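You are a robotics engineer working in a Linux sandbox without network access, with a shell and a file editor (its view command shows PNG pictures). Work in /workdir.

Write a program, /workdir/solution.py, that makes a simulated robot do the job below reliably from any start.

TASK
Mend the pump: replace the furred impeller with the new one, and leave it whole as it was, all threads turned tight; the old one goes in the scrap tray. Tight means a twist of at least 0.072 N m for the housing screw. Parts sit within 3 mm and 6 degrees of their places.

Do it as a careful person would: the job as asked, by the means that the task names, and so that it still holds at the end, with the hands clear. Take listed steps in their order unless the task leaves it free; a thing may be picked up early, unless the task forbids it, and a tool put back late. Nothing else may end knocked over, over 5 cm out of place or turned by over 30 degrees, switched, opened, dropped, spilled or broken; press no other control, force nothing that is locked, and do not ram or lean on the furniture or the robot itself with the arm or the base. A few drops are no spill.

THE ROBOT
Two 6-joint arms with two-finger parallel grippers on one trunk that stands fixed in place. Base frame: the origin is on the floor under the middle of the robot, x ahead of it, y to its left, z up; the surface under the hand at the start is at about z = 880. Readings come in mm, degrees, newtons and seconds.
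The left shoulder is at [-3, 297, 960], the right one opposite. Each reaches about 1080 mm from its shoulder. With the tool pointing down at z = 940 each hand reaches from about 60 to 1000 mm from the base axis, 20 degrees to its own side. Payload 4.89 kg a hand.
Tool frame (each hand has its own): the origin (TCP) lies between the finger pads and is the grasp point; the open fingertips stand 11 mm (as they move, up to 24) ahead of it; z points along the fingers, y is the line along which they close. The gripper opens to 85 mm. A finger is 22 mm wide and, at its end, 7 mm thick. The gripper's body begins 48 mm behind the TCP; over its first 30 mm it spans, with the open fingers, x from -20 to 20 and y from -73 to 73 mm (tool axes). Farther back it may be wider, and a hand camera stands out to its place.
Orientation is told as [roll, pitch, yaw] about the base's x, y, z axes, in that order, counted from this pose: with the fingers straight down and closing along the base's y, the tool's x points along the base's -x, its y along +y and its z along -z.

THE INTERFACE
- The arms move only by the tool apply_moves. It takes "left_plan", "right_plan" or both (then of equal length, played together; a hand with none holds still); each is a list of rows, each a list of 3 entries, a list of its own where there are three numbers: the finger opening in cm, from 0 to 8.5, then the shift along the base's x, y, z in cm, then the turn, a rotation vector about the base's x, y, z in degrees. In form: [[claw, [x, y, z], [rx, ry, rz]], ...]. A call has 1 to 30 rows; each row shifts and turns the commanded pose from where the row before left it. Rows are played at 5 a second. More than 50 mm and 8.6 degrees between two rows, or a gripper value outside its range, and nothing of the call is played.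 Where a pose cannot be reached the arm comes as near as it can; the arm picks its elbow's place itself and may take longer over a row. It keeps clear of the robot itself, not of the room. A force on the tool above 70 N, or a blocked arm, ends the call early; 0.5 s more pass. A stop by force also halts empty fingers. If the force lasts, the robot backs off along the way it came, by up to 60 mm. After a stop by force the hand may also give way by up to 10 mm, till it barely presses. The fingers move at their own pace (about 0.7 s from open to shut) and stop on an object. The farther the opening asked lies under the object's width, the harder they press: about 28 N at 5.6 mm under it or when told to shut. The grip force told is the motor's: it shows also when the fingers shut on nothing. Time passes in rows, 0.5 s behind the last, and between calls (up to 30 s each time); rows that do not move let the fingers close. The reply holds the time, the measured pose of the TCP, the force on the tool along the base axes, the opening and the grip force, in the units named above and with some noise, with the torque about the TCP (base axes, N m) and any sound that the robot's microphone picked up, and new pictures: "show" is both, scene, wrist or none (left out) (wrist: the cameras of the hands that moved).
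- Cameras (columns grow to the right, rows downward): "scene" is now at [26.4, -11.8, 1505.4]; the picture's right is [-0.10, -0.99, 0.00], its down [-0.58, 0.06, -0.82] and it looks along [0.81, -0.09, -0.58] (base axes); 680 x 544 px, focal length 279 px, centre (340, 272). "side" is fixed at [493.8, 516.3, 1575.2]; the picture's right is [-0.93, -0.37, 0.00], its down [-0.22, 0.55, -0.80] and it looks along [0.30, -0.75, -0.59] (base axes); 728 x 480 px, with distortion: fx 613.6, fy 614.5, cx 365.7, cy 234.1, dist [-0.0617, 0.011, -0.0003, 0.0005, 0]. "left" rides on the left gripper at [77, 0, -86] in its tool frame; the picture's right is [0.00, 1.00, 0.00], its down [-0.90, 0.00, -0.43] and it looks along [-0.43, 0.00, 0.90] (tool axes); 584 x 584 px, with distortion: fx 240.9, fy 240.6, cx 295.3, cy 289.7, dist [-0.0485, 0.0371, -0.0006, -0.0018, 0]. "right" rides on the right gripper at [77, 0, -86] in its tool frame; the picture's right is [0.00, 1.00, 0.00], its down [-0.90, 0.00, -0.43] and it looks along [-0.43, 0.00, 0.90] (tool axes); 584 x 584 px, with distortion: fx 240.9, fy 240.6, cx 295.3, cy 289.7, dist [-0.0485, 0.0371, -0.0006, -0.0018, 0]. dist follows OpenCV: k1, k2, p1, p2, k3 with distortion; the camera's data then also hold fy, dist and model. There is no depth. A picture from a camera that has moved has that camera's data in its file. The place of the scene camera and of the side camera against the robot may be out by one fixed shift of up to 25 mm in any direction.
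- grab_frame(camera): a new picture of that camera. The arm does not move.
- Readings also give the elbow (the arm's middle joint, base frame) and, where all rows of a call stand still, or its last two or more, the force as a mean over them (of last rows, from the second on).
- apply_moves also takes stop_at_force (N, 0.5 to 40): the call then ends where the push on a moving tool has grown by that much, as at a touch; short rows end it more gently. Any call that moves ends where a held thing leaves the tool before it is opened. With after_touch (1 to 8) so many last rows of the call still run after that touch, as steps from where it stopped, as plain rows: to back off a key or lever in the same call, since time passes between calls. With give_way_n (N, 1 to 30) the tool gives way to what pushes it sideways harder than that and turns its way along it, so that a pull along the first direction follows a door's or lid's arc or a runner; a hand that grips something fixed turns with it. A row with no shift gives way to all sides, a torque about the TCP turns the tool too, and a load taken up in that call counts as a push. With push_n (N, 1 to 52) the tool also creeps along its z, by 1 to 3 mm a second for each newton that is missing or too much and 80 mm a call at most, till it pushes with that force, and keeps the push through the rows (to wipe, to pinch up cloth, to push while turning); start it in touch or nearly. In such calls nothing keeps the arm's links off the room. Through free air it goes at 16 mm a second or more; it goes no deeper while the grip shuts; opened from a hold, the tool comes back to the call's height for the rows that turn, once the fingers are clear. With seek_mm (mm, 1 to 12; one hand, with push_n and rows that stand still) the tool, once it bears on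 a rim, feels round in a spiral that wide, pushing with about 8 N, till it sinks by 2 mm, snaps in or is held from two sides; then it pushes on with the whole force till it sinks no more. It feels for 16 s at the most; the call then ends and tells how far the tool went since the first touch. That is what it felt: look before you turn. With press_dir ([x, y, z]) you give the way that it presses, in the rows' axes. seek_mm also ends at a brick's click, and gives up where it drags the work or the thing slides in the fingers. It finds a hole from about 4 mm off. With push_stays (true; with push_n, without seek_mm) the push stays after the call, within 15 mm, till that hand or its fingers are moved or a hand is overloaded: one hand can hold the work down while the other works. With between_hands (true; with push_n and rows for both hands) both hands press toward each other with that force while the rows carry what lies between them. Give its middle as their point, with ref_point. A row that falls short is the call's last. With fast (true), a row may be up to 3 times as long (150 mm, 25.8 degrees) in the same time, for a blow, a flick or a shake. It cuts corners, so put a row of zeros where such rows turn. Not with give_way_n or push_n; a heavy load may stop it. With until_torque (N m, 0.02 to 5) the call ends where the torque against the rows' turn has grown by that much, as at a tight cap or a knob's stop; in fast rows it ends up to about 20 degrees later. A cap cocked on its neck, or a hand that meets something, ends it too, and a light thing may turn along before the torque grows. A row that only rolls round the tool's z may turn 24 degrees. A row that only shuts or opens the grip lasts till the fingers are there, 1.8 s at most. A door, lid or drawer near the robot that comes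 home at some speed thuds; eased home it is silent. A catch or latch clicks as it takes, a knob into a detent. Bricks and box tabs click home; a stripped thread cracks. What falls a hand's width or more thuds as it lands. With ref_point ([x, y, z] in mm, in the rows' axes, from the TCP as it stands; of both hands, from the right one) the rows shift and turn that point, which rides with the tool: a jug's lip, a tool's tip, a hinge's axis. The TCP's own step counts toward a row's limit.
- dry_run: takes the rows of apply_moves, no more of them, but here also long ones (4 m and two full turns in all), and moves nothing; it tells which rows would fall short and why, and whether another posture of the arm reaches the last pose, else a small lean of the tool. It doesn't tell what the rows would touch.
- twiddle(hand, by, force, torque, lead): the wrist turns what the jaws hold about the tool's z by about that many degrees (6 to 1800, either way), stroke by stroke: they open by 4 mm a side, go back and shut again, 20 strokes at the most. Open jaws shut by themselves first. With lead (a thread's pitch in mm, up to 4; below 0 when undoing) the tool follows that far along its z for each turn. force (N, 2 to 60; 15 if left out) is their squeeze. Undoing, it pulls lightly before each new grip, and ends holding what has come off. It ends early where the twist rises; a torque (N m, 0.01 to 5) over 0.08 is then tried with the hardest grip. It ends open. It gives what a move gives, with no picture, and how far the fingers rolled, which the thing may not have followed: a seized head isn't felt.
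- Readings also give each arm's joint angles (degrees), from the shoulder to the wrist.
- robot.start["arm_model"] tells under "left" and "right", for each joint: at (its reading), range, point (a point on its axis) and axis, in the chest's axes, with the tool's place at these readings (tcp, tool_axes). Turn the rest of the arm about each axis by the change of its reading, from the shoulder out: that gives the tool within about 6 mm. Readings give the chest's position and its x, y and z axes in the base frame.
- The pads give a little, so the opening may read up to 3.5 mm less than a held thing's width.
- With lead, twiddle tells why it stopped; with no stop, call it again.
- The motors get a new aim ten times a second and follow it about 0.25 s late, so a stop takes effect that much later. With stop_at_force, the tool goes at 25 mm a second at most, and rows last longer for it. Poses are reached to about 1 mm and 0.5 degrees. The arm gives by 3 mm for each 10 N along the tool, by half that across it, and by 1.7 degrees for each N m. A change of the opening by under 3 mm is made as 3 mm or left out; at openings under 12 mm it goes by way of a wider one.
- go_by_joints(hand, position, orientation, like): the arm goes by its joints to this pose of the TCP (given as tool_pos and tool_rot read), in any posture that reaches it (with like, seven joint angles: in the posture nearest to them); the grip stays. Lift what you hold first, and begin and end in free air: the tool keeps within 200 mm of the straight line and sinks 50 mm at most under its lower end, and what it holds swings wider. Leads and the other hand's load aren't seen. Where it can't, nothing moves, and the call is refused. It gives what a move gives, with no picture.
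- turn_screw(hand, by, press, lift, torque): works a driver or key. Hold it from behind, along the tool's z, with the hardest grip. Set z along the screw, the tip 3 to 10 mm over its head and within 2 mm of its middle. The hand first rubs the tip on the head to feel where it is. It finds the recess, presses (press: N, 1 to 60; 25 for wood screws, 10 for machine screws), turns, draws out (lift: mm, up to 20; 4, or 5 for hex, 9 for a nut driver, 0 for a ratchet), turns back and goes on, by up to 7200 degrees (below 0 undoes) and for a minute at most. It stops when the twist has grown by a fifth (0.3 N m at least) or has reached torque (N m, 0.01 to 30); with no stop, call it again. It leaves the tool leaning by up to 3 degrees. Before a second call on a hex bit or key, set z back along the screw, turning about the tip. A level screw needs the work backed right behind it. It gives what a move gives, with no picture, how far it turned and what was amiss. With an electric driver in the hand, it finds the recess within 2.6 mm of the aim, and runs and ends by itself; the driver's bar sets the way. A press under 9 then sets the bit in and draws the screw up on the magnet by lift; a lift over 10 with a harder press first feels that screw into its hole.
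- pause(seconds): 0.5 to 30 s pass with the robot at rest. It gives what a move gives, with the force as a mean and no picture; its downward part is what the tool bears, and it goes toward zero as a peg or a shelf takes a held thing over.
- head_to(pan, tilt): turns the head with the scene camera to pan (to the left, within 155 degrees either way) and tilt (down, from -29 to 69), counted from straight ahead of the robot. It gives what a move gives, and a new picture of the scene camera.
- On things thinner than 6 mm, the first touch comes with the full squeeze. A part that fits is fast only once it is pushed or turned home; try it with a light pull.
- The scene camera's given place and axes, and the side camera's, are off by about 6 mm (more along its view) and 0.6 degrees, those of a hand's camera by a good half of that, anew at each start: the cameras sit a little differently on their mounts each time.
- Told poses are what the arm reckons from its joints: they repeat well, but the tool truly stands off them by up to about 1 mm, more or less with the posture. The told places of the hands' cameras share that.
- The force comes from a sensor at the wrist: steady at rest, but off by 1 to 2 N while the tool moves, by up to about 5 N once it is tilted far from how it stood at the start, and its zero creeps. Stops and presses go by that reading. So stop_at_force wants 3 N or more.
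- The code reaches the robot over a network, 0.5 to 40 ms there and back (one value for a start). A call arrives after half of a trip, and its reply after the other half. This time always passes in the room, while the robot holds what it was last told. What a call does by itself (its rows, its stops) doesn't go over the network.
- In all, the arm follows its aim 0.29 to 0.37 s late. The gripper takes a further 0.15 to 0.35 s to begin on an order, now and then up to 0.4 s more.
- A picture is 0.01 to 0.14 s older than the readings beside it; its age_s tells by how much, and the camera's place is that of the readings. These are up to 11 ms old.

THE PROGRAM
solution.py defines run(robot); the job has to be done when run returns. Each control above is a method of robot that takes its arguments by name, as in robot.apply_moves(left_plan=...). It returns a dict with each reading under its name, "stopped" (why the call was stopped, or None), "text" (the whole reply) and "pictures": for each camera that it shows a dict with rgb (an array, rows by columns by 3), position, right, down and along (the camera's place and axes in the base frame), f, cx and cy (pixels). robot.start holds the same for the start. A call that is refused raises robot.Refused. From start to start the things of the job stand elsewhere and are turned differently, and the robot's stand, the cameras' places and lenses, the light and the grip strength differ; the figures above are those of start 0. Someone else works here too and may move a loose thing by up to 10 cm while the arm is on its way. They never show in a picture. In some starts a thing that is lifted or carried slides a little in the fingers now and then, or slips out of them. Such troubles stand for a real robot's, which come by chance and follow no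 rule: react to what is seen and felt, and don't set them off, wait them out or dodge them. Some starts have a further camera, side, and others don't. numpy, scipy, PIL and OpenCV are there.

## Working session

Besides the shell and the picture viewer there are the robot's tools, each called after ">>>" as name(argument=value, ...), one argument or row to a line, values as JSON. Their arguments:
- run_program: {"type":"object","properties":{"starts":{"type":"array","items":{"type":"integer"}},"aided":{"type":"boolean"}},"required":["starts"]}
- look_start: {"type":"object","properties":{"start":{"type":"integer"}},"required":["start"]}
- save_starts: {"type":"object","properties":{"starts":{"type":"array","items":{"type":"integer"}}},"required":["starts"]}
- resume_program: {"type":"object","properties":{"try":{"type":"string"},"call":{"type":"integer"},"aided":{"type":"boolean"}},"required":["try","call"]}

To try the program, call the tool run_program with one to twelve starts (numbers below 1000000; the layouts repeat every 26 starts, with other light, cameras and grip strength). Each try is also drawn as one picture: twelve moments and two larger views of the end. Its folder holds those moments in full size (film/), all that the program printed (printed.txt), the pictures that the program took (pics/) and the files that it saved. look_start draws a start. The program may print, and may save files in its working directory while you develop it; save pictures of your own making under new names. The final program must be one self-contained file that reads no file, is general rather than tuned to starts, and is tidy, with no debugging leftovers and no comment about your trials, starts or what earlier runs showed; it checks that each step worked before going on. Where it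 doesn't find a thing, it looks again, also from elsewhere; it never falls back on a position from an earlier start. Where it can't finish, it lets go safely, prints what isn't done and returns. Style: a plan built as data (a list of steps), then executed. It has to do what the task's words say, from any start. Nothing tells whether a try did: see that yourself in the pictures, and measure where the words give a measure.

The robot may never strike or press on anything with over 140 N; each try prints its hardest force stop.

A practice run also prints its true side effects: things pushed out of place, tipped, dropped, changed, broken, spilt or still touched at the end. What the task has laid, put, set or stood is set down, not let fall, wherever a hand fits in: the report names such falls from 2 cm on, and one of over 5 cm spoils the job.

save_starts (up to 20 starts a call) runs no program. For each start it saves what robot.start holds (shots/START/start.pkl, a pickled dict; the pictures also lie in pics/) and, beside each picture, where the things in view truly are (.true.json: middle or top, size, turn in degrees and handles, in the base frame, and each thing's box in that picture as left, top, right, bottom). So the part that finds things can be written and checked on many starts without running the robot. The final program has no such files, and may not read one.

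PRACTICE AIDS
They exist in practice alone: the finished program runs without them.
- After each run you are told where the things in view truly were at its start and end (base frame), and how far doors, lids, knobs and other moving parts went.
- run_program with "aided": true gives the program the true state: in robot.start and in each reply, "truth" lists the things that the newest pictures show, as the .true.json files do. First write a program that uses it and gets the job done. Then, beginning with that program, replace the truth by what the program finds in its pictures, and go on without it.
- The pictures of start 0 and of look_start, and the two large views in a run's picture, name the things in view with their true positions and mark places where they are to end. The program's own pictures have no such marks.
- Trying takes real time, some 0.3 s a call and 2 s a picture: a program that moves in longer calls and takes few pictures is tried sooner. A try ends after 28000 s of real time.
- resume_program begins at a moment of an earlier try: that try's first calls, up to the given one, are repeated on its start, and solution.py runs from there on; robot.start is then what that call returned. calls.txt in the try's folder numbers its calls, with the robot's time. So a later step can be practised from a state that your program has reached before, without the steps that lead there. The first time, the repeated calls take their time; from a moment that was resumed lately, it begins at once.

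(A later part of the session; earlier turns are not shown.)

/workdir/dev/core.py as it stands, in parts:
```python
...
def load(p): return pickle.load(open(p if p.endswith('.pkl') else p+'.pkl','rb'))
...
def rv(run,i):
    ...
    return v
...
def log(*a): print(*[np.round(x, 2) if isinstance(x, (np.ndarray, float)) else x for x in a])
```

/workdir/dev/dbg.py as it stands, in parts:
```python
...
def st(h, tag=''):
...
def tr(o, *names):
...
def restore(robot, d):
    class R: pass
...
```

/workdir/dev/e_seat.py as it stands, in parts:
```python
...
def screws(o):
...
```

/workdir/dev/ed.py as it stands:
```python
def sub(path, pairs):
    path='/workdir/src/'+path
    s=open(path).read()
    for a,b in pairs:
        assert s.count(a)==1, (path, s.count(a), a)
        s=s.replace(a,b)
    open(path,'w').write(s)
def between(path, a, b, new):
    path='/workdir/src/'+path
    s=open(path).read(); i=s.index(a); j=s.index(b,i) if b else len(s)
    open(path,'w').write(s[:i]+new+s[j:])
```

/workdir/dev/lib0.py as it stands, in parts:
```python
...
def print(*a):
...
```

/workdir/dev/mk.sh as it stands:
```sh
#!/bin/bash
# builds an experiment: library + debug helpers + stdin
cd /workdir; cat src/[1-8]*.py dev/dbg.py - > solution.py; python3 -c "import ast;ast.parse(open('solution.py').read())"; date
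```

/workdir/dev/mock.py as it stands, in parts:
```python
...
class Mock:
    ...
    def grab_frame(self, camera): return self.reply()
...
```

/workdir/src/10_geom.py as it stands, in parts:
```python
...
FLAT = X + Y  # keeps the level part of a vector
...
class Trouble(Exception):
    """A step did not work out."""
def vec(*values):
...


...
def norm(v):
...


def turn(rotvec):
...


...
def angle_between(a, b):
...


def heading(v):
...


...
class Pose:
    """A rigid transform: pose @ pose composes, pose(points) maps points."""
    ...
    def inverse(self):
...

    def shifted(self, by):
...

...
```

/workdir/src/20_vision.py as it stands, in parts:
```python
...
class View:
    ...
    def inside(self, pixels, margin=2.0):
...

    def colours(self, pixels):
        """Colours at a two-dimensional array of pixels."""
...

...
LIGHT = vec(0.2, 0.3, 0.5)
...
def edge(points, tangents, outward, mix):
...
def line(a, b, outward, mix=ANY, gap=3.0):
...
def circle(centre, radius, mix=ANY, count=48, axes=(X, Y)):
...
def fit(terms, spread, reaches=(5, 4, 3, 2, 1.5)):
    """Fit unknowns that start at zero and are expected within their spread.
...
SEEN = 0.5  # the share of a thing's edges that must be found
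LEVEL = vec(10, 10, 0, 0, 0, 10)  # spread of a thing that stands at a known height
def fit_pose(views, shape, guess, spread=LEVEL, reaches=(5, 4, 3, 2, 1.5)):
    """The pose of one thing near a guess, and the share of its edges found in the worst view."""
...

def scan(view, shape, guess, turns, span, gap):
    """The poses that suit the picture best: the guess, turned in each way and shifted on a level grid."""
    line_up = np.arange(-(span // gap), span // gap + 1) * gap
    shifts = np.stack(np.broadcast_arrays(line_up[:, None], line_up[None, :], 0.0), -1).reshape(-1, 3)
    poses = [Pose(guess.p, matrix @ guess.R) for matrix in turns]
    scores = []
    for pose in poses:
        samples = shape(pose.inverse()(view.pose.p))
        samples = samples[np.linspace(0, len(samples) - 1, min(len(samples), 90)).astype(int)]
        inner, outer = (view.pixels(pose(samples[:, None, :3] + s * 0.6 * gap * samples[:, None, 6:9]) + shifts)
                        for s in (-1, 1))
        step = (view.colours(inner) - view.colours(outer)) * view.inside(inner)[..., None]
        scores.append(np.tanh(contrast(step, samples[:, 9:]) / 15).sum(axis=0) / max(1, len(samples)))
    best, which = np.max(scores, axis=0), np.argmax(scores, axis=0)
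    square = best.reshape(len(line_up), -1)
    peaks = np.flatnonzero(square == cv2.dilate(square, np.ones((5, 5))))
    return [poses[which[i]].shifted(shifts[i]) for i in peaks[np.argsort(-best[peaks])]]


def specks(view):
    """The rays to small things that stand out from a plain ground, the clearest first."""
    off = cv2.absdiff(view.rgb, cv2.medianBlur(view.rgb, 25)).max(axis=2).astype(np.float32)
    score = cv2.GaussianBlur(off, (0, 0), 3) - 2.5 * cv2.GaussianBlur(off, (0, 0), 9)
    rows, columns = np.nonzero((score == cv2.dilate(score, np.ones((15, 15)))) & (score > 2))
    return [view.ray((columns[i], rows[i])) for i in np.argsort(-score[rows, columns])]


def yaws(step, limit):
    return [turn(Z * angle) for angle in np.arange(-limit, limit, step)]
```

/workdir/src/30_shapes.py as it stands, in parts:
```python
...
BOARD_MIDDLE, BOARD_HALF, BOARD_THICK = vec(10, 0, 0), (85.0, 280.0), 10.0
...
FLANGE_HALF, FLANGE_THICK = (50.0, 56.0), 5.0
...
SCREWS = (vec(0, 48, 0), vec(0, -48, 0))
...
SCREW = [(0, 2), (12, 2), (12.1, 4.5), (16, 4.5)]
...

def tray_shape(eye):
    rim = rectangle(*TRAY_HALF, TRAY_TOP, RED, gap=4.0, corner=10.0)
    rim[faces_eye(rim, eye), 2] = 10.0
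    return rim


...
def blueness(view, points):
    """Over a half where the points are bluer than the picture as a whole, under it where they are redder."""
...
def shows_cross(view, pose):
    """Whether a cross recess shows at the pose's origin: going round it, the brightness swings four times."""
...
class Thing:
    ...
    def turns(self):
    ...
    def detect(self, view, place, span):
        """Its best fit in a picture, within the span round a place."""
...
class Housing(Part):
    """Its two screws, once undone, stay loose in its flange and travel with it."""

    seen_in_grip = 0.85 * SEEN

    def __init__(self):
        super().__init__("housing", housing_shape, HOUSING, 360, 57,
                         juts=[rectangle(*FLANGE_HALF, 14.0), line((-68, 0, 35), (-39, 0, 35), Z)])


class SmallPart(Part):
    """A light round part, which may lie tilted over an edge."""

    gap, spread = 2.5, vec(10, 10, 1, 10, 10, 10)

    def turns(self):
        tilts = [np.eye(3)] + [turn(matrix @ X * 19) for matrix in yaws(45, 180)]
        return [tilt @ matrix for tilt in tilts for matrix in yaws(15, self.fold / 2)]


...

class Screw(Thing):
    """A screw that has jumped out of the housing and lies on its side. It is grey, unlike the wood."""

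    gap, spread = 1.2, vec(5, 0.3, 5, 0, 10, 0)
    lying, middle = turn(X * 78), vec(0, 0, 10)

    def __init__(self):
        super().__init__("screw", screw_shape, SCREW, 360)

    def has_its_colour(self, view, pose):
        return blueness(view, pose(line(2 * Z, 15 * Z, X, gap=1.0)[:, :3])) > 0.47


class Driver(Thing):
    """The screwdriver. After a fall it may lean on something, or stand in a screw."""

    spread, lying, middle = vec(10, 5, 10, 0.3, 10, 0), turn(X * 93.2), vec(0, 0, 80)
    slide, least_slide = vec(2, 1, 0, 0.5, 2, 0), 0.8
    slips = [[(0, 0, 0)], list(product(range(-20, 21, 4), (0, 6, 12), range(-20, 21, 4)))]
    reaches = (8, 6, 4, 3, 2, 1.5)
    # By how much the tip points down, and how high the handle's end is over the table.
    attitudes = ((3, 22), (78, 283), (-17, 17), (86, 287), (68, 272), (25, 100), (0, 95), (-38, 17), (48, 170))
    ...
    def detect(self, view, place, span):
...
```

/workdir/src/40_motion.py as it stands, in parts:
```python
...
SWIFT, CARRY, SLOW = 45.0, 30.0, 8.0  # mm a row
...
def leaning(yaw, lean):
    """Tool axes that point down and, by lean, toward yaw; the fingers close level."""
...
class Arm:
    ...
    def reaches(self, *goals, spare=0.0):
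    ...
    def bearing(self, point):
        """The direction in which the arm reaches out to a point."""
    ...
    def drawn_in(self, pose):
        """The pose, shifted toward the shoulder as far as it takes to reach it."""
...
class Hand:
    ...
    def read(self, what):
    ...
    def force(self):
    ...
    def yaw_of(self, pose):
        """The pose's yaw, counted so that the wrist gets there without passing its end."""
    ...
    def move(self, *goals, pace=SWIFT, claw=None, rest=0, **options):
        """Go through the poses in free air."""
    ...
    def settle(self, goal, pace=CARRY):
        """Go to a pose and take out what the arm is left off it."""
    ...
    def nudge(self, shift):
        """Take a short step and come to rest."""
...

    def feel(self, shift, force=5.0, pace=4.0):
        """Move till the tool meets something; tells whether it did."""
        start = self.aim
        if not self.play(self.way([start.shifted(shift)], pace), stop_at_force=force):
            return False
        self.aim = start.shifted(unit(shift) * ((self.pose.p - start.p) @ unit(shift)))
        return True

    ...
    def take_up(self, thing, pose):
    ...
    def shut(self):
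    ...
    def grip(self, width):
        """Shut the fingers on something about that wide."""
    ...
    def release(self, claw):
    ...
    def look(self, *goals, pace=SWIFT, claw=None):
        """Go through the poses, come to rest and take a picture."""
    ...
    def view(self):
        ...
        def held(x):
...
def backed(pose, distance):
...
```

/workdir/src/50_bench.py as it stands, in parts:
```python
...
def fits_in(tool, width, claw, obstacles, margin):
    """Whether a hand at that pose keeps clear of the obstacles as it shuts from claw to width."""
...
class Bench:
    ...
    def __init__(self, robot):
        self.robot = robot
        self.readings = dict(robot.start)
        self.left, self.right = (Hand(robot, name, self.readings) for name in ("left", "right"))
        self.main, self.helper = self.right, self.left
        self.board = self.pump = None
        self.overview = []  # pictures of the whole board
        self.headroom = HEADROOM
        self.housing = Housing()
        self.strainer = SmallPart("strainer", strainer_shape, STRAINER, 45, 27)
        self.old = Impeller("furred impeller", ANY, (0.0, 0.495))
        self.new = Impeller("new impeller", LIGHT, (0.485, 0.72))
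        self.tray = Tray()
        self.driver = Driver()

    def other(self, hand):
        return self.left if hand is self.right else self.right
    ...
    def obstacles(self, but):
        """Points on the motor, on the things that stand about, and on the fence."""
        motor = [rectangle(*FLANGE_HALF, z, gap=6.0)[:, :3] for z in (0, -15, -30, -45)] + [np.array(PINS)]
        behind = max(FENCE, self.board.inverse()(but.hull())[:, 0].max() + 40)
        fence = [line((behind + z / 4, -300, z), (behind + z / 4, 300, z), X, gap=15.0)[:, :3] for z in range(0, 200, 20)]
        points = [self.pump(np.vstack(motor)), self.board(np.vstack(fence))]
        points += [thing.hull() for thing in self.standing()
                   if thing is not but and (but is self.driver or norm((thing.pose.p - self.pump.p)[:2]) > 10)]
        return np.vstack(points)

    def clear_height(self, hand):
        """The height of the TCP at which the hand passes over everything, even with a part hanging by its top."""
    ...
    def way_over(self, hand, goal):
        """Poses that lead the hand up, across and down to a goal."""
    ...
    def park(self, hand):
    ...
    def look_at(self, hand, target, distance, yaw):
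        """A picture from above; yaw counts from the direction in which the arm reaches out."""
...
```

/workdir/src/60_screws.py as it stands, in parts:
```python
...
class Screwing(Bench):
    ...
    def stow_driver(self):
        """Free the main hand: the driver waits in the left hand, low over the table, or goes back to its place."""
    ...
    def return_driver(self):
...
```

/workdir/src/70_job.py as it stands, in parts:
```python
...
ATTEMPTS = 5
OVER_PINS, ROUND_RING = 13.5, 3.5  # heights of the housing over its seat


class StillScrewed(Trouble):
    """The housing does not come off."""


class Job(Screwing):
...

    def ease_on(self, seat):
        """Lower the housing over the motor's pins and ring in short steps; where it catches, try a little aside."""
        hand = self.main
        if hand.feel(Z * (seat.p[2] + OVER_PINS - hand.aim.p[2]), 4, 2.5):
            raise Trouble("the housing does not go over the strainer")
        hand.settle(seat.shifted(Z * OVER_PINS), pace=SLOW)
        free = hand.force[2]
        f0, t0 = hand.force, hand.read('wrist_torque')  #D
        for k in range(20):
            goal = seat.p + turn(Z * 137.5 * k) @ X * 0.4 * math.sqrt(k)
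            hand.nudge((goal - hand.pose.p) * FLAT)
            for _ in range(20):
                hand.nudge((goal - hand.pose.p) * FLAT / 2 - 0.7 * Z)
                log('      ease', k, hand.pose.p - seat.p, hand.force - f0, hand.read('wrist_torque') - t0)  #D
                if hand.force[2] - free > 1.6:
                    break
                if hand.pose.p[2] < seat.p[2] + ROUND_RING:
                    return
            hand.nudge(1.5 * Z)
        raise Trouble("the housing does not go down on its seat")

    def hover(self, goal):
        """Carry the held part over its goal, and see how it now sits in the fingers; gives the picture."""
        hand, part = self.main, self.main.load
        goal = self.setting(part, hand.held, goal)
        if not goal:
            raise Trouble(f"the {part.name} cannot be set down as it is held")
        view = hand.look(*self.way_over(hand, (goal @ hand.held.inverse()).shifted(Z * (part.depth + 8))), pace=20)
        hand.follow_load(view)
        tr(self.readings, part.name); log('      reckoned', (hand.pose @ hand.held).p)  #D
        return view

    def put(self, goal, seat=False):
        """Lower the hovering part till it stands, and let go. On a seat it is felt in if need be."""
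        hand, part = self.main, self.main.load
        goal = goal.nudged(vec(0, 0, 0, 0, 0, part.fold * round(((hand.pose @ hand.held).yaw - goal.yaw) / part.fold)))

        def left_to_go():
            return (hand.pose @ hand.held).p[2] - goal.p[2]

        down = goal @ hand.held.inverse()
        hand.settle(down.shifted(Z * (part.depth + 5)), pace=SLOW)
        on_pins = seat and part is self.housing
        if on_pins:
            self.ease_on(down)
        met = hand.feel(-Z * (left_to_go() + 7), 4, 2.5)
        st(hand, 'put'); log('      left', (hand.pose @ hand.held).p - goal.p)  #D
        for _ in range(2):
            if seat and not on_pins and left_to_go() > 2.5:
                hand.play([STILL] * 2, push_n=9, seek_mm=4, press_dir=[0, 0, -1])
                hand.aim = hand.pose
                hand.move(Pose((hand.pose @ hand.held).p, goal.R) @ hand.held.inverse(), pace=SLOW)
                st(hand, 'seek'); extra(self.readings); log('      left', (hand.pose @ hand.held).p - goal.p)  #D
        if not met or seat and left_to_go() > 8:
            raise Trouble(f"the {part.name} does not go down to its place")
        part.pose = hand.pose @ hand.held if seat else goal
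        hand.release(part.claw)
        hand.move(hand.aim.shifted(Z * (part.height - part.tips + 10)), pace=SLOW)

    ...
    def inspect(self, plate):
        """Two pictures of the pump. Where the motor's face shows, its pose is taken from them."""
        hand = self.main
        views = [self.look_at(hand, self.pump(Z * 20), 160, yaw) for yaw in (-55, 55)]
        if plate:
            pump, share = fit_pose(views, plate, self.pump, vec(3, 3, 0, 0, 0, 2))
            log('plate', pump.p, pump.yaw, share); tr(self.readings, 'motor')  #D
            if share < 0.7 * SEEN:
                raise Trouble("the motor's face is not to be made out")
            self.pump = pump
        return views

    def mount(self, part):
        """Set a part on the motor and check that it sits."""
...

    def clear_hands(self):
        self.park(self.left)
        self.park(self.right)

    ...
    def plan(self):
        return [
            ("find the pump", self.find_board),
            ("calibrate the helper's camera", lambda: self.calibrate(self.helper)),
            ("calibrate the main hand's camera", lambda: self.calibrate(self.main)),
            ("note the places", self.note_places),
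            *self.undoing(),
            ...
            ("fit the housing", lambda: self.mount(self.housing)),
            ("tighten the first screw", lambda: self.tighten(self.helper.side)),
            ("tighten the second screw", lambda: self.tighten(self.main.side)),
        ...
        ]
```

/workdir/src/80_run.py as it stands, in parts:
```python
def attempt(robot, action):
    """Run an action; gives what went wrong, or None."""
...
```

View /tmp/a.png

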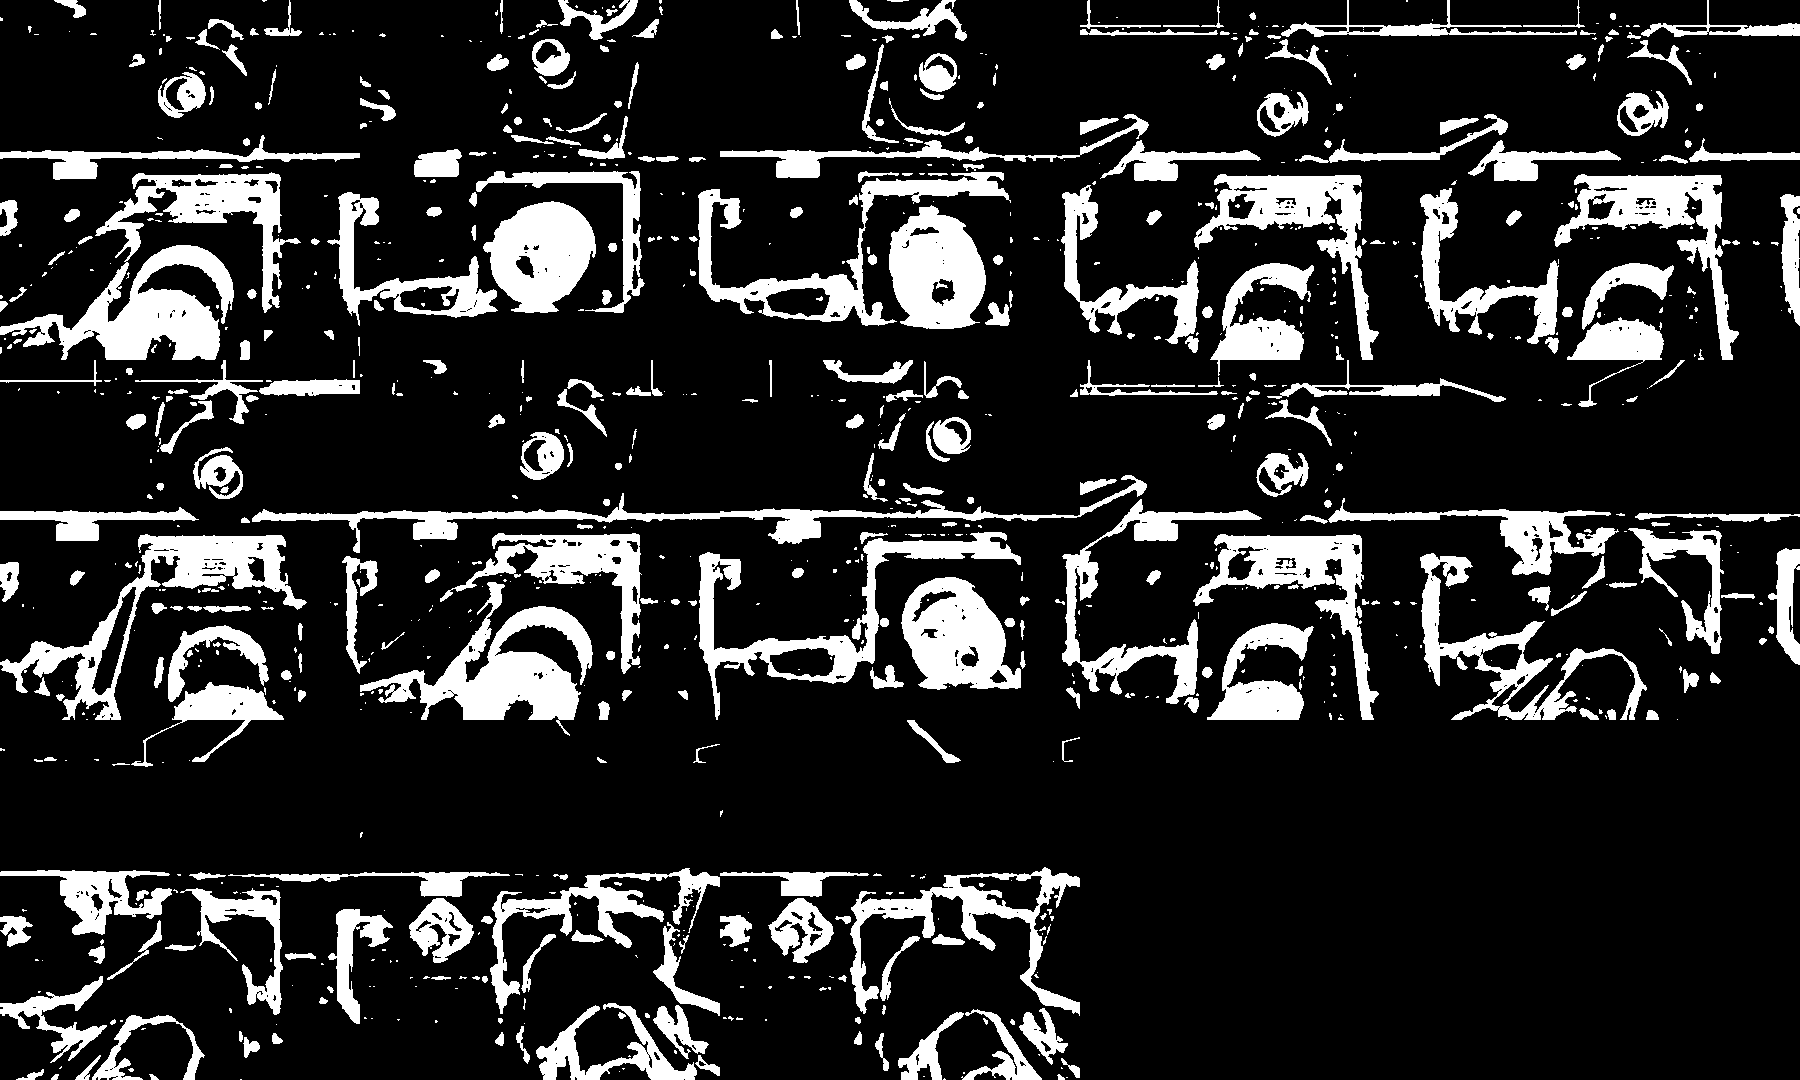

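```bash
cd /workdir && python3 - <<'E'
import sys; sys.path.insert(0,'dev')
from ed import *
between('20_vision.py','def specks(view):','def yaws(step, limit):','''def specks(view, place, span):
    """Small things that stand out from a plain level ground within the span round a place: the points of each."""
    points = place + level_grid(span, 0.7)
    pixels = view.pixels(points)
    picture = np.clip(60 * np.log(view.colours(pixels).clip(0) + 20) - 120, 0, 255).astype(np.uint8)
    off = cv2.absdiff(picture, cv2.medianBlur(picture, 29)).max(axis=2).clip(0, 16).astype(np.float32)
    odd = (cv2.GaussianBlur(off, (0, 0), 1.1) > 8) | ~view.inside(pixels)
    _, labels, stats, _ = cv2.connectedComponentsWithStats(odd.astype(np.uint8))
    return [points[labels == label] for label, area in enumerate(stats[:, cv2.CC_STAT_AREA]) if 100 < area < 500]


''')
sub('20_vision.py',[('''    line_up = np.arange(-(span // gap), span // gap + 1) * gap
    shifts = np.stack(np.broadcast_arrays(line_up[:, None], line_up[None, :], 0.0), -1).reshape(-1, 3)
''','''    grid = level_grid(span, gap)
    shifts = grid.reshape(-1, 3)
'''),("best.reshape(len(line_up), -1)","best.reshape(len(grid), -1)"),
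('''def scan(view''','''def level_grid(span, gap):
    line_up = np.arange(-(span // gap), span // gap + 1) * gap
    return np.stack(np.broadcast_arrays(line_up[:, None], line_up[None, :], 0.0), -1)


def scan(view''')])
between('30_shapes.py','class Screw(Thing):','class Driver(Thing):','''class Screw(Thing):
    """A screw that has jumped out of the housing and lies on its side. It is grey, unlike the wood."""

    spread, lying, middle, head = vec(3, 0, 3, 0, 10, 0), turn(X * 78), vec(0, 0, 9.5), vec(0, 0, 14)

    def __init__(self):
        super().__init__("screw", screw_shape, SCREW, 360)

    def sightings(self, view, floor, span):
        """Poses of what may be screws within the span round a place on a floor, each with how well it fits."""
        for points in specks(view, floor + 4 * Z, span):
            middle = points.mean(axis=0)
            variances, axes = np.linalg.eigh(np.cov(points.T))
            _, width, length = np.sqrt(12 * np.abs(variances))
            if 13 < length < 23 and 7 < width < 13.5 and blueness(view, points) > 0.47:
                ways = [turn(Z * (heading(axes[:, 2]) + way)) @ self.lying for way in (90, -90)]
                yield max((fit_pose([view], self.shape, Pose(middle - way @ self.middle, way), self.spread, (3, 2, 1.5))
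                           for way in ways), key=lambda found: found[1])


''')
sub('30_shapes.py',[("    seen_in_grip = 0.85 * SEEN\n","    spread, seen_in_grip = vec(10, 10, 2, 3, 3, 10), 0.85 * SEEN\n")])
E
cat > dev/t67.py <<'E'
import sys; sys.path.insert(0,'/workdir/dev')
from core import *
import core, time
core.log=lambda *a: None
h=Housing()
for i in (65,66,67,69,70,73,76):
    v=rv('040_start211',i); t=time.time()
    p,s=h.detect(v,vec(607,80,885),110)
    q,s2=h.detect(v,vec(745,80,956),50)
    print(i,np.round(p.p,1),round(p.yaw,1),round(p.tilt,1),round(s,2),'| at pump',np.round(q.p),round(q.yaw),round(q.tilt,1),round(s2,2),round(time.time()-t,1))
sc=Screw()
for i in (65,66,67,69,70,73,76,78,80):
    v=rv('040_start211',i)
    print(i,[(np.round(p(sc.head)).tolist(),round(heading(p.R[:,2])),round(s,2)) for p,s in sc.sightings(v,vec(690,50,880),180)])
E
python3 dev/t67.py
```

```text
65 [602.3  82.6 885.7] -179.9 0.3 0.44 | at pump [704.  34. 956.] 90 0.4 0.46 5.7
66 [605.   88.7 885.2] -101.6 4.2 0.57 | at pump [751.  91. 957.] 90 1.5 0.39 5.3
67 [611.7  80.6 883.8] 167.8 1.1 0.45 | at pump [722. 100. 957.] 90 2.8 0.31 4.7
69 [606.2  82.2 886. ] -89.9 1.4 0.38 | at pump [710.  84. 956.] 90 1.4 0.33 5.7
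70 [606.2  82.4 886.3] -89.9 1.4 0.37 | at pump [709.  84. 956.] 90 0.7 0.33 5.0
73 [611.4  81.1 884.1] -11.2 5.9 0.87 | at pump [753.  88. 955.] -89 1.8 0.32 4.7
76 [602.3  83.7 885.8] 180.0 0.4 0.45 | at pump [704.  35. 956.] -90 0.5 0.51 5.4
65 [([559.0, 72.0, 885.0], -8, 0.53), ([570.0, 10.0, 885.0], 140, 0.53), ([731.0, 82.0, 885.0], 104, 0.2), ([859.0, 114.0, 885.0], 174, 0.56)]
66 [([541.0, 161.0, 885.0], 136, 0.49), ([576.0, 10.0, 885.0], 111, 0.65), ([807.0, 118.0, 885.0], 164, 0.55)]
67 [([575.0, 9.0, 885.0], 111, 0.71)]
69 [([569.0, 76.0, 885.0], 98, 0.49), ([574.0, 9.0, 885.0], 118, 0.75), ([758.0, 114.0, 885.0], -108, 0.33)]
70 [([569.0, 76.0, 885.0], 98, 0.6), ([579.0, 2.0, 885.0], -59, 0.75)]
73 [([574.0, 9.0, 885.0], 118, 0.75), ([595.0, 42.0, 885.0], 137, 0.42)]
76 [([560.0, 72.0, 885.0], -6, 0.42), ([574.0, 9.0, 885.0], 115, 0.73), ([850.0, -95.0, 885.0], -81, 0.18)]
78 [([574.0, 9.0, 885.0], 116, 0.84), ([823.0, 41.0, 885.0], -173, 0.6)]
80 [([569.0, 72.0, 885.0], -19, 0.55), ([580.0, 2.0, 885.0], -55, 0.71), ([854.0, -18.0, 885.0], -164, 0.44)]
```

```bash
cd /workdir && python3 - <<'E'
import sys; sys.path.insert(0,'dev')
from ed import *
sub('20_vision.py',[('''    return [turn(Z * angle) for angle in np.arange(-limit, limit, step)]
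''','''    return [turn(Z * angle) for angle in np.arange(-limit, limit, step)]


def tilted(turns, angle):
    """The turns, each also tilted by the angle to all sides."""
    tilts = [np.eye(3)] + [turn(matrix @ X * angle) for matrix in yaws(45, 180)]
    return [tilt @ matrix for tilt in tilts for matrix in turns]
''')])
sub('30_shapes.py',[('''        tilts = [np.eye(3)] + [turn(matrix @ X * 19) for matrix in yaws(45, 180)]
        return [tilt @ matrix for tilt in tilts for matrix in yaws(15, self.fold / 2)]
''','''        return tilted(yaws(15, self.fold / 2), 19)
'''),
('''line((-68, 0, 35), (-39, 0, 35), Z)])
''','''line((-68, 0, 35), (-39, 0, 35), Z)])

    def detect(self, view, place, span):
        """After a fall it may stand tilted over an edge."""
        found = [super().detect(view, place, span)]
        if found[0][1] < 0.65:
            guesses = scan(view, self.shape, Pose(found[0][0].p), tilted(self.turns(), 6.5), 18, 3.0)
            found += [self.fit([view], guess, self.spread) for guess in guesses[:3]]
        return max(found, key=lambda each: each[1])
'''),
('''def tray_shape(eye):''','''def hole_shape(eye):
    return circle(FLANGE_THICK * Z, 2.8, -LIGHT, 24)


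def tray_shape(eye):'''),
])
sub('40_motion.py',[('''    def feel(self, shift''','''    def ease_down(self, seat, top, bottom, gap):
        """Lower the load in short steps, between two heights over its seat; where it catches, try a little aside."""
        for k in range(12):
            self.settle(seat.shifted(Z * top + turn(Z * 137.5 * k) @ X * gap * math.sqrt(k)), pace=SLOW)
            free = self.force[2]
            f0, t0 = self.force, self.read('wrist_torque')  #D
            for _ in range(30):
                self.nudge(-0.7 * Z)
                log('      ease', k, self.pose.p - seat.p, self.force - f0, self.read('wrist_torque') - t0)  #D
                if self.force[2] - free > 1.6:
                    break
                if self.pose.p[2] < seat.p[2] + bottom:
                    return
            self.move(self.aim.shifted(Z * (seat.p[2] + top - self.aim.p[2])), pace=3.0)
        raise Trouble(f"the {self.load.name} does not go down on its seat")

    def feel(self, shift''')])
between('70_job.py','    def ease_on(self, seat):','    def hover(self, goal):','')
sub('70_job.py',[('''        if on_pins:
            self.ease_on(down)
''','''        if on_pins:
            if hand.feel(Z * (down.p[2] + OVER_PINS - hand.aim.p[2]), 4, 2.5):
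                raise Trouble("the housing does not go over the strainer")
            hand.ease_down(down, OVER_PINS, ROUND_RING, 0.4)
'''),
('''        """Two pictures of the pump. Where the motor's face shows, its pose is taken from them."""
        hand = self.main
        views = [self.look_at(hand, self.pump(Z * 20), 160, yaw) for yaw in (-55, 55)]
''','''        """Pictures from over the pump's two screws. Where the motor's face shows, its pose is taken from them."""
        hand = self.main
        square = self.pump.yaw - hand.arm.bearing(self.pump.p)
        views = [self.look_at(hand, self.pump(Z * 20), 160, square - 75 * side) for side in SIDES]
'''),
('''    def clear_hands(self):''','''    def grip_for_screw(self, hand, screw):
        """The tool's pose that grips a lying screw's head with the pads' edges; None if the hand cannot get there."""
        axes = leaning(heading(-screw.R[:, 2]), 0)
        tool = Pose(screw(self.stray.head) - axes @ HEAD_IN_HAND, axes)
        obstacles = self.obstacles(self.stray)
        clear = all(fits_in(backed(tool, rise), HEAD_WIDTH, ROUND_HEAD, obstacles, 2.0) for rise in (0, 30, 60))
        return tool if clear and abs(hand.yaw_of(tool) - hand.arm.bearing(tool.p)) < 172 \\
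            and hand.arm.reaches(tool, backed(tool, 30)) else None

    def strays(self, view, place, span):
        """Poses of what may be screws on the board or the table, the likeliest first."""
        found = []
        for floor in (0, -BOARD_THICK):
            for pose, share in self.stray.sightings(view, vec(*place[:2], self.board.p[2] + floor), span):
                on_board = np.all(np.abs(self.board.inverse()(pose.p) - BOARD_MIDDLE)[:2] < BOARD_HALF)
                log('      speck', floor, pose(self.stray.head) - self.board.p, heading(pose.R[:, 2]), share)  #D
                if share > SEEN and on_board == (floor == 0):
                    found.append((pose, share))
        return [pose for pose, _ in sorted(found, key=lambda each: -each[1])]

    def close_in(self, hand, screw):
        """Go down over what may be a screw till closer looks agree on how it lies; gives the grip for it, or None."""
        for _ in range(3):
            self.stray.pose = screw
            tool = self.grip_for_screw(hand, screw)
            if not tool:
                return None
            over = backed(tool, 30)
            view = hand.look(*self.way_over(hand, over) if hand.aim.p[2] > over.p[2] + 40 else [over], claw=ROUND_HEAD)
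            seen = self.strays(view, screw(self.stray.middle), 28)
            if not seen:
                return None
            if angle_between(seen[0].R[:, 2], screw.R[:, 2]) < 20:
                self.stray.pose = seen[0]
                return self.grip_for_screw(hand, seen[0])
            screw = seen[0]
            hand.move(hand.arm.drawn_in(hand.aim.shifted(Z * (self.clear_height(hand) - hand.aim.p[2]))))
        return None

    def find_screw(self, hand):
        """Search round the pump for a lying screw; gives the grip for it, or None."""
        for x, y in STRAY_SEARCH:
            place = self.board(vec(x, y * hand.side, 0))
            for screw in self.strays(self.look_at(hand, place, 240, 0), place, 140)[:3]:
                tool = self.close_in(hand, screw)
                if tool:
                    return tool
        return None

    def insert_screw(self, hand):
        """Stand the held screw in its hole, with the fingers reaching in from the side."""
        axes = leaning(self.pump.yaw + 90 * hand.side, -self.stray.pose.tilt)
        outward = self.pump.R[:, 1] * hand.side

        def seat():
            return Pose(self.pump(SCREWS[0] * hand.side) - axes @ hand.held.p, axes)

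        view = hand.look(*self.way_over(hand, seat().shifted(15 * outward + 20 * Z)), pace=20)
        pump, share = fit_pose([view], housing_shape, self.pump, vec(2, 2, 2, 0, 0, 0))
        log('      pump', pump.p - self.pump.p, share); tr(self.readings, 'screw'); log('      tip', (hand.pose @ hand.held).p)  #D
        goal = seat().shifted((pump.p - self.pump.p) * FLAT * (share > SEEN))
        hand.ease_down(goal, FLANGE_THICK + 3, 1.5, 0.8)
        hand.feel(-Z * (hand.pose.p[2] - goal.p[2] + 1.5), 3, 1.0)
        st(hand, 'inserted'); log('      left', hand.pose.p - goal.p)  #D
        hand.release(ROUND_HEAD)
        hand.move(backed(hand.aim, 30), pace=SLOW)

    def fetch_screw(self, side):
        """Put a screw that has jumped out back into the housing, by the hand on its side; tells whether there was one."""
        hand = self.left if side > 0 else self.right
        self.return_driver()
        self.park(self.other(hand))
        tool = self.find_screw(hand)
        if tool:
            hand.settle(backed(tool, 10), pace=SLOW)
            hand.feel(tool.p - hand.aim.p, 4, 2.0)
            hand.grip(HEAD_WIDTH)
            hand.take_up(self.stray, self.stray.pose)
            try:
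                hand.move(backed(hand.aim, 30), pace=SLOW)
                self.insert_screw(hand)
            finally:
                if hand.load:
                    hand.move(*self.way_over(hand, backed(tool, 1)), pace=15)
                    hand.release(ROUND_HEAD)
        self.park(hand)
        return bool(tool)

    def stand_screws(self):
        """See that both screws stand in their holes. One that leans is righted by setting the housing on anew."""
        for _ in range(ATTEMPTS):
            self.stow_driver()
            holes = [self.pump @ Pose(SCREWS[0] * side) for side in SIDES]
            amiss = [(side, view, hole) for side, view, hole in zip(SIDES, self.inspect(None), holes)
                     if not shows_cross(view, hole.shifted(Z * LOOSE_HEAD))]
            empty = [side for side, view, hole in amiss if fit_pose([view], hole_shape, hole, LEVEL / 10, (2, 1.5))[1] > 0.8]
            log('SCREWS amiss', [a[0] for a in amiss], 'empty', empty); tr(self.readings, 'housing screw')  #D
            if not amiss:
                return
            if not (empty and self.fetch_screw(empty[0])):
                self.mount(self.housing)

    def clear_hands(self):'''),
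('''            ("tighten the first screw"''','''            ("stand the screws in their holes", self.stand_screws),
            ("tighten the first screw"'''),
('''OVER_PINS, ROUND_RING = 13.5, 3.5  # heights of the housing over its seat
''','''OVER_PINS, ROUND_RING = 13.5, 3.5  # heights of the housing over its seat
SIDES = (1, -1)
LOOSE_HEAD = 14.0  # the top of a loose screw, over the motor's face
HEAD_WIDTH, ROUND_HEAD, HEAD_IN_HAND = 9.0, 20.0, vec(-5.5, 0, 20.0)
STRAY_SEARCH = ((0, 120), (-130, 60), (-130, -60), (0, -120), (70, 60), (-100, 220), (-100, -220))  # round the pump
'''),
])
sub('50_bench.py',[("        self.driver = Driver()\n","        self.driver = Driver()\n        self.stray = Screw()\n"),
("if thing is not but and (but is self.driver or norm((thing.pose.p - self.pump.p)[:2]) > 10)]",
 "if thing is not but and (not isinstance(but, Part) or norm((thing.pose.p - self.pump.p)[:2]) > 10)]")])
E
python3 dev/t67.py | head -7; cat dev/mock.py | head -120; cat dev/mockall.sh
```

```text
65 [611.1  80.9 884.3] -11.3 5.9 0.87 | at pump [704.  34. 956.] 90 0.4 0.46 9.1
66 [610.2  81.  883.5] -11.4 5.3 0.97 | at pump [751.  91. 957.] 90 1.5 0.39 10.3
67 [610.9  80.9 884. ] -11.3 5.7 0.93 | at pump [722. 100. 957.] 90 2.8 0.31 9.9
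69 [611.4  81.  884.3] -11.1 6.0 0.88 | at pump [690.  77. 956.] 0 5.3 0.37 9.6
70 [611.3  81.1 884.5] -11.2 6.0 0.87 | at pump [705. 100. 956.] 90 6.2 0.56 9.0
73 [611.4  81.1 884.1] -11.2 5.9 0.87 | at pump [751.  90. 954.] 175 7.9 0.36 7.1
76 [611.2  81.1 884.2] -11.3 5.8 0.88 | at pump [706.  36. 956.] -90 7.5 0.54 9.5
"""Kinematic stand-in for the robot: checks logic and reach only."""
import sys, os, json, glob, pickle, builtins
os.makedirs('/tmp/mock', exist_ok=True); os.chdir('/tmp/mock')
for _f in sorted(glob.glob('/workdir/src/*.py')) + ['/workdir/dev/dbg.py']: exec(compile(open(_f).read(), _f, 'exec'))
def save(*a): pass
cv2.imwrite = lambda *a: None
def solid(profile): return np.vstack([circle(z * Z, np.interp(z, *np.array(profile).T), count=36)[:, :3] for z in np.r_[np.arange(0, profile[-1][0], 5), np.array(profile)[:, 0]]])
HULL = dict(housing=np.vstack([solid(HOUSING), rectangle(50, 56, 5)[:, :3]] + [circle((x, 0, 35), 14, axes=(Y, Z), count=16)[:, :3] for x in (-68, -55, -42)]), strainer=solid(STRAINER), old=solid(IMPELLER), new=solid(IMPELLER),
            tray=rectangle(*TRAY_HALF, TRAY_TOP)[:, :3], driver=solid(DRIVER), motor=np.vstack([rectangle(50, 56, z)[:, :3] for z in (0, -15, -30)]),
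            card=np.vstack([line((158 + z * .35, -140, z), (158 + z * .35, 300, z), X, gap=15)[:, :3] for z in range(0, 260, 15)]))
class Refused(Exception): pass
class Mock:
    Refused = Refused
    def __init__(self, s, events=()):
        d = pickle.load(open(f'/workdir/shots/{s}/start.pkl', 'rb')); self.start = d; self.t = 0; self.calls = 0; self.pics = 0
        T = {}
        for f in glob.glob(f'/workdir/shots/{s}/pics/*.true.json'):
            for t in json.load(open(f))['things']: T[t['name']] = t
        h = T['pump housing']['centre']; self.board = upright((h[0] + 9, h[1], 890))
        self.pump = self.board.shifted(Z * 66)
        c = T.get('cross screwdriver', dict(centre=self.board((60, -175, 15)), yaw=-90)); yaw = c['yaw']
        drv = Pose((0, 0, 0), turn(Z * (yaw + 90)) @ turn(X * 93.2)); drv.p = vec(*c['centre'][:2], 907) - drv.R[:, 2] * vec(102, 102, 0)
        n = T.get('new impeller', dict(centre=self.board((-30, -140, 13)), tilt=0, foot_top_z=[890]))
        new = Pose((*n['centre'][:2], n['foot_top_z'][0]))
        if n['tilt'] > 5: R = turn(Y * -n['tilt']); new = Pose(vec(*n['centre']) - R @ Z * 13.5, R)
        tr_ = T.get('drainpump scrap') or T.get('scrap tray')
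        tray = upright((*(tr_.get('top') or tr_['centre'])[:2], 890), tr_['yaw']) if tr_ else self.board @ upright((10, 180, 0), 90)
        self.th = dict(housing=self.pump, strainer=self.pump, old=self.pump, new=new, tray=tray, driver=drv)
        self.screw = [6.8, 6.8]; self.over = [0, 0]
        chest = Pose(d['chest position'], np.array(d['chest axes'], float).T)
        self.arm = {n: Arm(d['arm_model'][n], chest) for n in ('left', 'right')}
        self.cmd = {n: gripper(d, n)[0] for n in self.arm}; self.op = {n: 85. for n in self.arm}
        self.q = {n: self.arm[n].at for n in self.arm}; self.hold = {n: None for n in self.arm}
        self.events = list(events); self.F = 0; self.Tq = 0; self.push = 0
    def reply(self, stopped=None, show=()):
        self.calls += 1
        r = dict(t=round(self.t, 1), stopped=stopped, text='', pictures={})
        for n, c in self.cmd.items():
            c = c.shifted(Z * self.push) if self.hold[n] else c
            r[n + '_tool_pos'] = list(np.round(c.p, 1)); r[n + '_tool_rot'] = list(Rotation.from_matrix(c.R @ DOWN.T).as_euler('xyz', degrees=True))
            r[n + '_opening'] = self.op[n]; r[n + '_wrist_force'] = [0, 0, self.push * 3]; r[n + '_wrist_torque'] = list(-c.R[:, 2] * self.Tq); r[n + '_grip_force'] = 0
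            r[n + '_joint angles'] = list(np.round(self.q[n], 1))
            if n in show:
                self.pics += 1
                cam = c @ CAMERA
                r['pictures'][n] = dict(rgb=np.full((584, 584, 3), 120, np.uint8), position=cam.p, right=cam.R[:, 0], down=cam.R[:, 1], along=cam.R[:, 2], f=240, cx=292, cy=292)
        return r
    def head_to(self, pan, tilt):
        r = self.reply(); r['pictures']['scene'] = self.start['pictures']['scene']; return r
    def grab_frame(self, camera): return self.reply()
    def pause(self, seconds): self.t += seconds; return self.reply()
    def support(self, name, p):
        if name == 'driver': return 907
        if norm((p - self.pump.p)[:2]) < 30: return 956
        if norm((p - self.th['tray'].p)[:2]) < 30: return 894
        return 890 if p[0] > self.board.p[0] - 75 else 880
    def clearance(self, n, tool):
        held = [h[0] for h in self.hold.values() if h]
        def warn(what):
            if (what, n) != self.last or self.t > self.last_t + 3: builtins.print('   CLOSE', n, what, round(self.t), np.round(tool.p - self.pump.p))
            self.last, self.last_t = (what, n), self.t
        pts = {k: self.th[k](HULL[k]) for k in self.th if k not in held}
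        pts['motor'] = self.pump(HULL['motor']); pts['card'] = self.board(HULL['card'])
        for k, p in pts.items():
            local = tool.inverse()(p); local = local[(np.abs(local[:, :2]).max(axis=1) > 20) | (local[:, 2] < -30)] if k != 'motor' else local
            if k in ('old', 'strainer', 'new') and norm(self.th[k].p - self.th['housing'].p) < 20: continue
            if k == 'driver' and abs(tool.inverse()(self.th[k](Z * 60))[1]) < 4: continue
            if not fits_in(Pose(), self.op[n], self.op[n], local, 2.0): warn(k)
        if self.hold[n] and self.hold[n][0] == 'driver':
            d = tool @ self.hold[n][1]
            for k, p in pts.items():
                q = d.inverse()(p); r = np.interp(q[:, 2], *np.array(DRIVER).T, -99, -99)
                if (np.hypot(q[:, 0], q[:, 1]) < r + 4.5).any() and not (k in ('housing', 'motor') and min(norm((self.pump.inverse()(d(TIP)) - s)[:2]) for s in SCREWS) < 4): warn('driver-' + k)
        o = 'left' if n == 'right' else 'right'
        mine = tool(np.vstack([rectangle(37, 57, z, gap=12)[:, :3] for z in range(-50, -250, -20)] + [CAMERA.p + 26 * v for v in np.vstack([np.eye(3), -np.eye(3)])]))
        if not fits_in(self.cmd[o], self.op[o], self.op[o], mine, 3.0): warn('other hand')
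    last, last_t = None, 0
    def apply_moves(self, left_plan=None, right_plan=None, show=None, stop_at_force=None, until_torque=None, ref_point=None, push_n=None, seek_mm=None, press_dir=None):
        n, plan = ('left', left_plan) if left_plan else ('right', right_plan); assert 1 <= len(plan) <= 30
        json.dumps([plan, ref_point]); stopped = None
        ref = self.cmd[n].R.T @ np.array(ref_point) if ref_point else np.zeros(3)
        c = self.cmd[n]
        for claw, sh, by in plan:
            sh = np.array(sh) * 10; new = c.turned(turn(by), c(ref)).shifted(sh); roll = np.array(by) @ c.R[:, 2]
            pure = norm(np.array(by) - roll * c.R[:, 2]) < 0.3 and norm(sh) < .01
            if norm(new.p - c.p) > 50 or norm(by) > (24 if pure else 8.6): raise AssertionError(('row too long', sh, by))
            c = new
        for claw, sh, by in plan:
            sh = np.array(sh) * 10; c = self.cmd[n]; new = c.turned(turn(by), c(ref)).shifted(sh)
            self.t += max(0.2, norm(sh) / 25 if stop_at_force else 0)
            q = self.arm[n].solve(new)
            if q is None: builtins.print('   UNREACHABLE', n, np.round(new.p), round(self.t)); stopped = 'fell short'; break
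            if abs(q[6]) > 172 or abs(q[6] - self.q[n][6]) > 60: builtins.print('   WRIST', n, q[6], self.q[n][6], round(self.t))
            if q[3] < 9: builtins.print('   ELBOW', n, q[3], round(self.t))
            self.q[n] = q; self.cmd[n] = new; self.push = 0
            if not self.hold[n] and stop_at_force:
                b = new.inverse()(self.th['driver'].p)
                if norm(b[:2]) < 5 and b[2] < -49.3: self.cmd[n] = new = backed(new, -49.3 - b[2]); stopped = 'palm'
            for t in (0.5, 1.0): self.clearance(n, Pose(c.p + t * (new.p - c.p), turn(np.array(by) * t) @ c.R))
            if self.hold[n]:
                name, rel = self.hold[n]; pose = new @ rel
                if name == 'driver' and abs(pose.R[2, 2]) > .9:
                    for k, s in enumerate(SCREWS):
                        tip = self.pump.inverse()(pose(TIP)) - s
                        if norm(tip[:2]) < 2 and tip[2] < self.screw[k] + 1:
                            self.push = max(0, self.screw[k] - tip[2]); roll = np.array(by) @ new.R[:, 2]
                            v = self.screw[k] - roll / 280 * .6
                            if v < 6.8: self.over[k] += roll
                            self.Tq = self.over[k] * .0065; self.screw[k] = min(12.0, max(6.8, v))
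                            if stop_at_force or until_torque and self.Tq > until_torque: stopped = 'touch'
                    if not self.push: self.Tq = 0
                elif pose.p[2] < self.support(name, pose.p) - .01 and sh[2] < 0:
                    self.cmd[n] = new = new.shifted(Z * (self.support(name, pose.p) - pose.p[2])); stopped = 'touch'
                if name == 'housing' and sh[2] > 0 and min(self.screw) < 11.8 and pose.p[2] < 965: stopped = 'stuck'; self.cmd[n] = new = c
                self.th[name] = new @ rel
                if claw > 1: self.hold[n] = None
                if self.events and self.events[0][0] == name and self.th[name].p[2] > self.events[0][1]:
                    self.events.pop(0); self.hold[n] = None; p = self.th[name]; builtins.print('   (slips)', name)
                    self.th[name] = upright((*p.p[:2], self.support(name, p.p)), p.yaw) if name != 'driver' else Pose((650, p.p[1] + 50, 897), turn(Z * 20) @ turn(X * 93.2))
            elif claw == 0:
#!/bin/bash
cd /workdir; (python3 dev/mock.py "range(0,13)" "${1:-()}" > /tmp/m1.txt 2>&1 & python3 dev/mock.py "range(13,26)" "${1:-()}" > /tmp/m2.txt 2>&1; wait); cat /tmp/m1.txt /tmp/m2.txt | awk '{k=$1; if(k==p && (k=="ELBOW"||k=="WRIST")) c++; else {if(c) print "      (+"c")"; c=0; print}; p=k}' | grep -v ^Done | cut -c1-${2:-100}
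```

```bash
cd /workdir && cat > dev/e_stray.py <<'E'
import traceback
def pull_out(job, side, spot, head):
    hand = job.left if side > 0 else job.right
    job.return_driver(); job.park(job.other(hand))
    axes = leaning(job.pump.yaw + 90 * side, -78)
    outward = job.pump.R[:, 1] * side
    tool = Pose(job.pump(SCREWS[0] * side + Z * 12) - axes @ HEAD_IN_HAND, axes)
    hand.move(*job.way_over(hand, tool.shifted(25 * outward + 5 * Z)), claw=ROUND_HEAD)
    hand.settle(tool, pace=4)
    w = hand.shut(); log('PULL', w)
    hand.move(hand.aim.shifted(Z * 20), pace=3)
    hand.move(hand.aim.shifted(outward * 15), pace=5)
    p = job.board(vec(*spot, 0 if spot[0] > -75 else -10))
    axes = leaning(head + 180, 0)
    hand.move(*job.way_over(hand, Pose(p + Z * 25.5, axes)), pace=20)
    hand.release(ROUND_HEAD)
    hand.move(backed(hand.aim, 40), pace=SLOW)
    tr(job.robot.grab_frame(camera='scene'), 'housing screw')
    job.park(hand)
def cycle(job, side, spot, head):
    log('CYCLE', side, spot, head, 't', job.readings['t'])
    try:
        pull_out(job, side, spot, head)
        job.stand_screws()
        return True
    except Exception as e:
        log('EXC', traceback.format_exc()); attempt(job.robot, job.recover)
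E
python3 - <<'E' > /tmp/exp.py
print(open('/workdir/dev/e_stray.py').read())
print('STATE =', open('/workdir/runs/040_start200/step6.txt').read())
print('''
def run(robot):
    job = restore(robot, STATE)
    job.stow_driver()
    job.stand_screws()
    cycle(job, 1, (-130, 60), 30) and cycle(job, -1, (-50, -100), 200)
''')
E
dev/mk.sh < /tmp/exp.py
```

```text
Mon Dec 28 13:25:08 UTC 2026
```

>>> resume_program(
  try="040_start200",
  call=118,
  aided=true,
)

```text
start 200: the program ran to its end; ended at 534 s after 138 calls; force stops 0; side effects: none; picture: runs/045_start200/film.png
truly, at the start (base frame, mm): new impeller middle [751.0, -79.0, 903.0], turned -169.0 degrees; pump housing middle [786.0, 30.0, 998.0], turned -90.0 degrees; housing screw middle [795.0, 78.0, 957.0], turned -90.0 degrees; housing screw middle [795.0, -18.0, 957.0], turned -90.0 degrees; drainpump scrap top [805.0, 220.0, 894.0], turned -90.0 degrees; scrap tray middle [805.0, 220.0, 904.0], turned -90.0 degrees
truly, at the end (base frame, mm): new impeller middle [751.0, -79.0, 903.0], turned -169.0 degrees; pump housing middle [786.0, 29.0, 998.0], turned -90.0 degrees; housing screw middle [657.0, 82.0, 883.0], turned -66.0 degrees; housing screw middle [795.0, -18.0, 962.0], turned 127.0 degrees; drainpump scrap top [805.0, 220.0, 894.0], turned -90.0 degrees; pump motor middle [795.0, 30.0, 934.0], turned -90.0 degrees; drain pump job board middle [805.0, 30.0, 893.0], turned -90.0 degrees; scrap tray middle [805.0, 220.0, 904.0], turned -90.0 degrees; cross screwdriver middle [854.0, -146.0, 905.0], turned -90.0 degrees; drain pump leaflet middle [1062.0, 114.0, 1013.0], turned -89.0 degrees; tickets drawer middle [804.0, 350.0, 698.0], slid to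 0.0 (shut 0.0, open 390.0); washed stamp middle [950.0, -310.0, 915.0], turned -90.0 degrees
truly, parts that move: ticket printer power switch turns from 0 (shut) to 24 (open) degrees: -0 at the start, -0 to -0 on the way, -0 at the end; ticket printer print key slides from 0 (shut) to 3 (open) mm: -0 at the start, -0 to -0 on the way, -0 at the end; ticket printer lid turns from 0 (shut) to 95 (open) degrees: -0 at the start, -0 to -0 on the way, -0 at the end; tickets drawer slides from 0 (shut) to 390 (open) mm: 0 at the start, 0 to 0 on the way, 0 at the end
```

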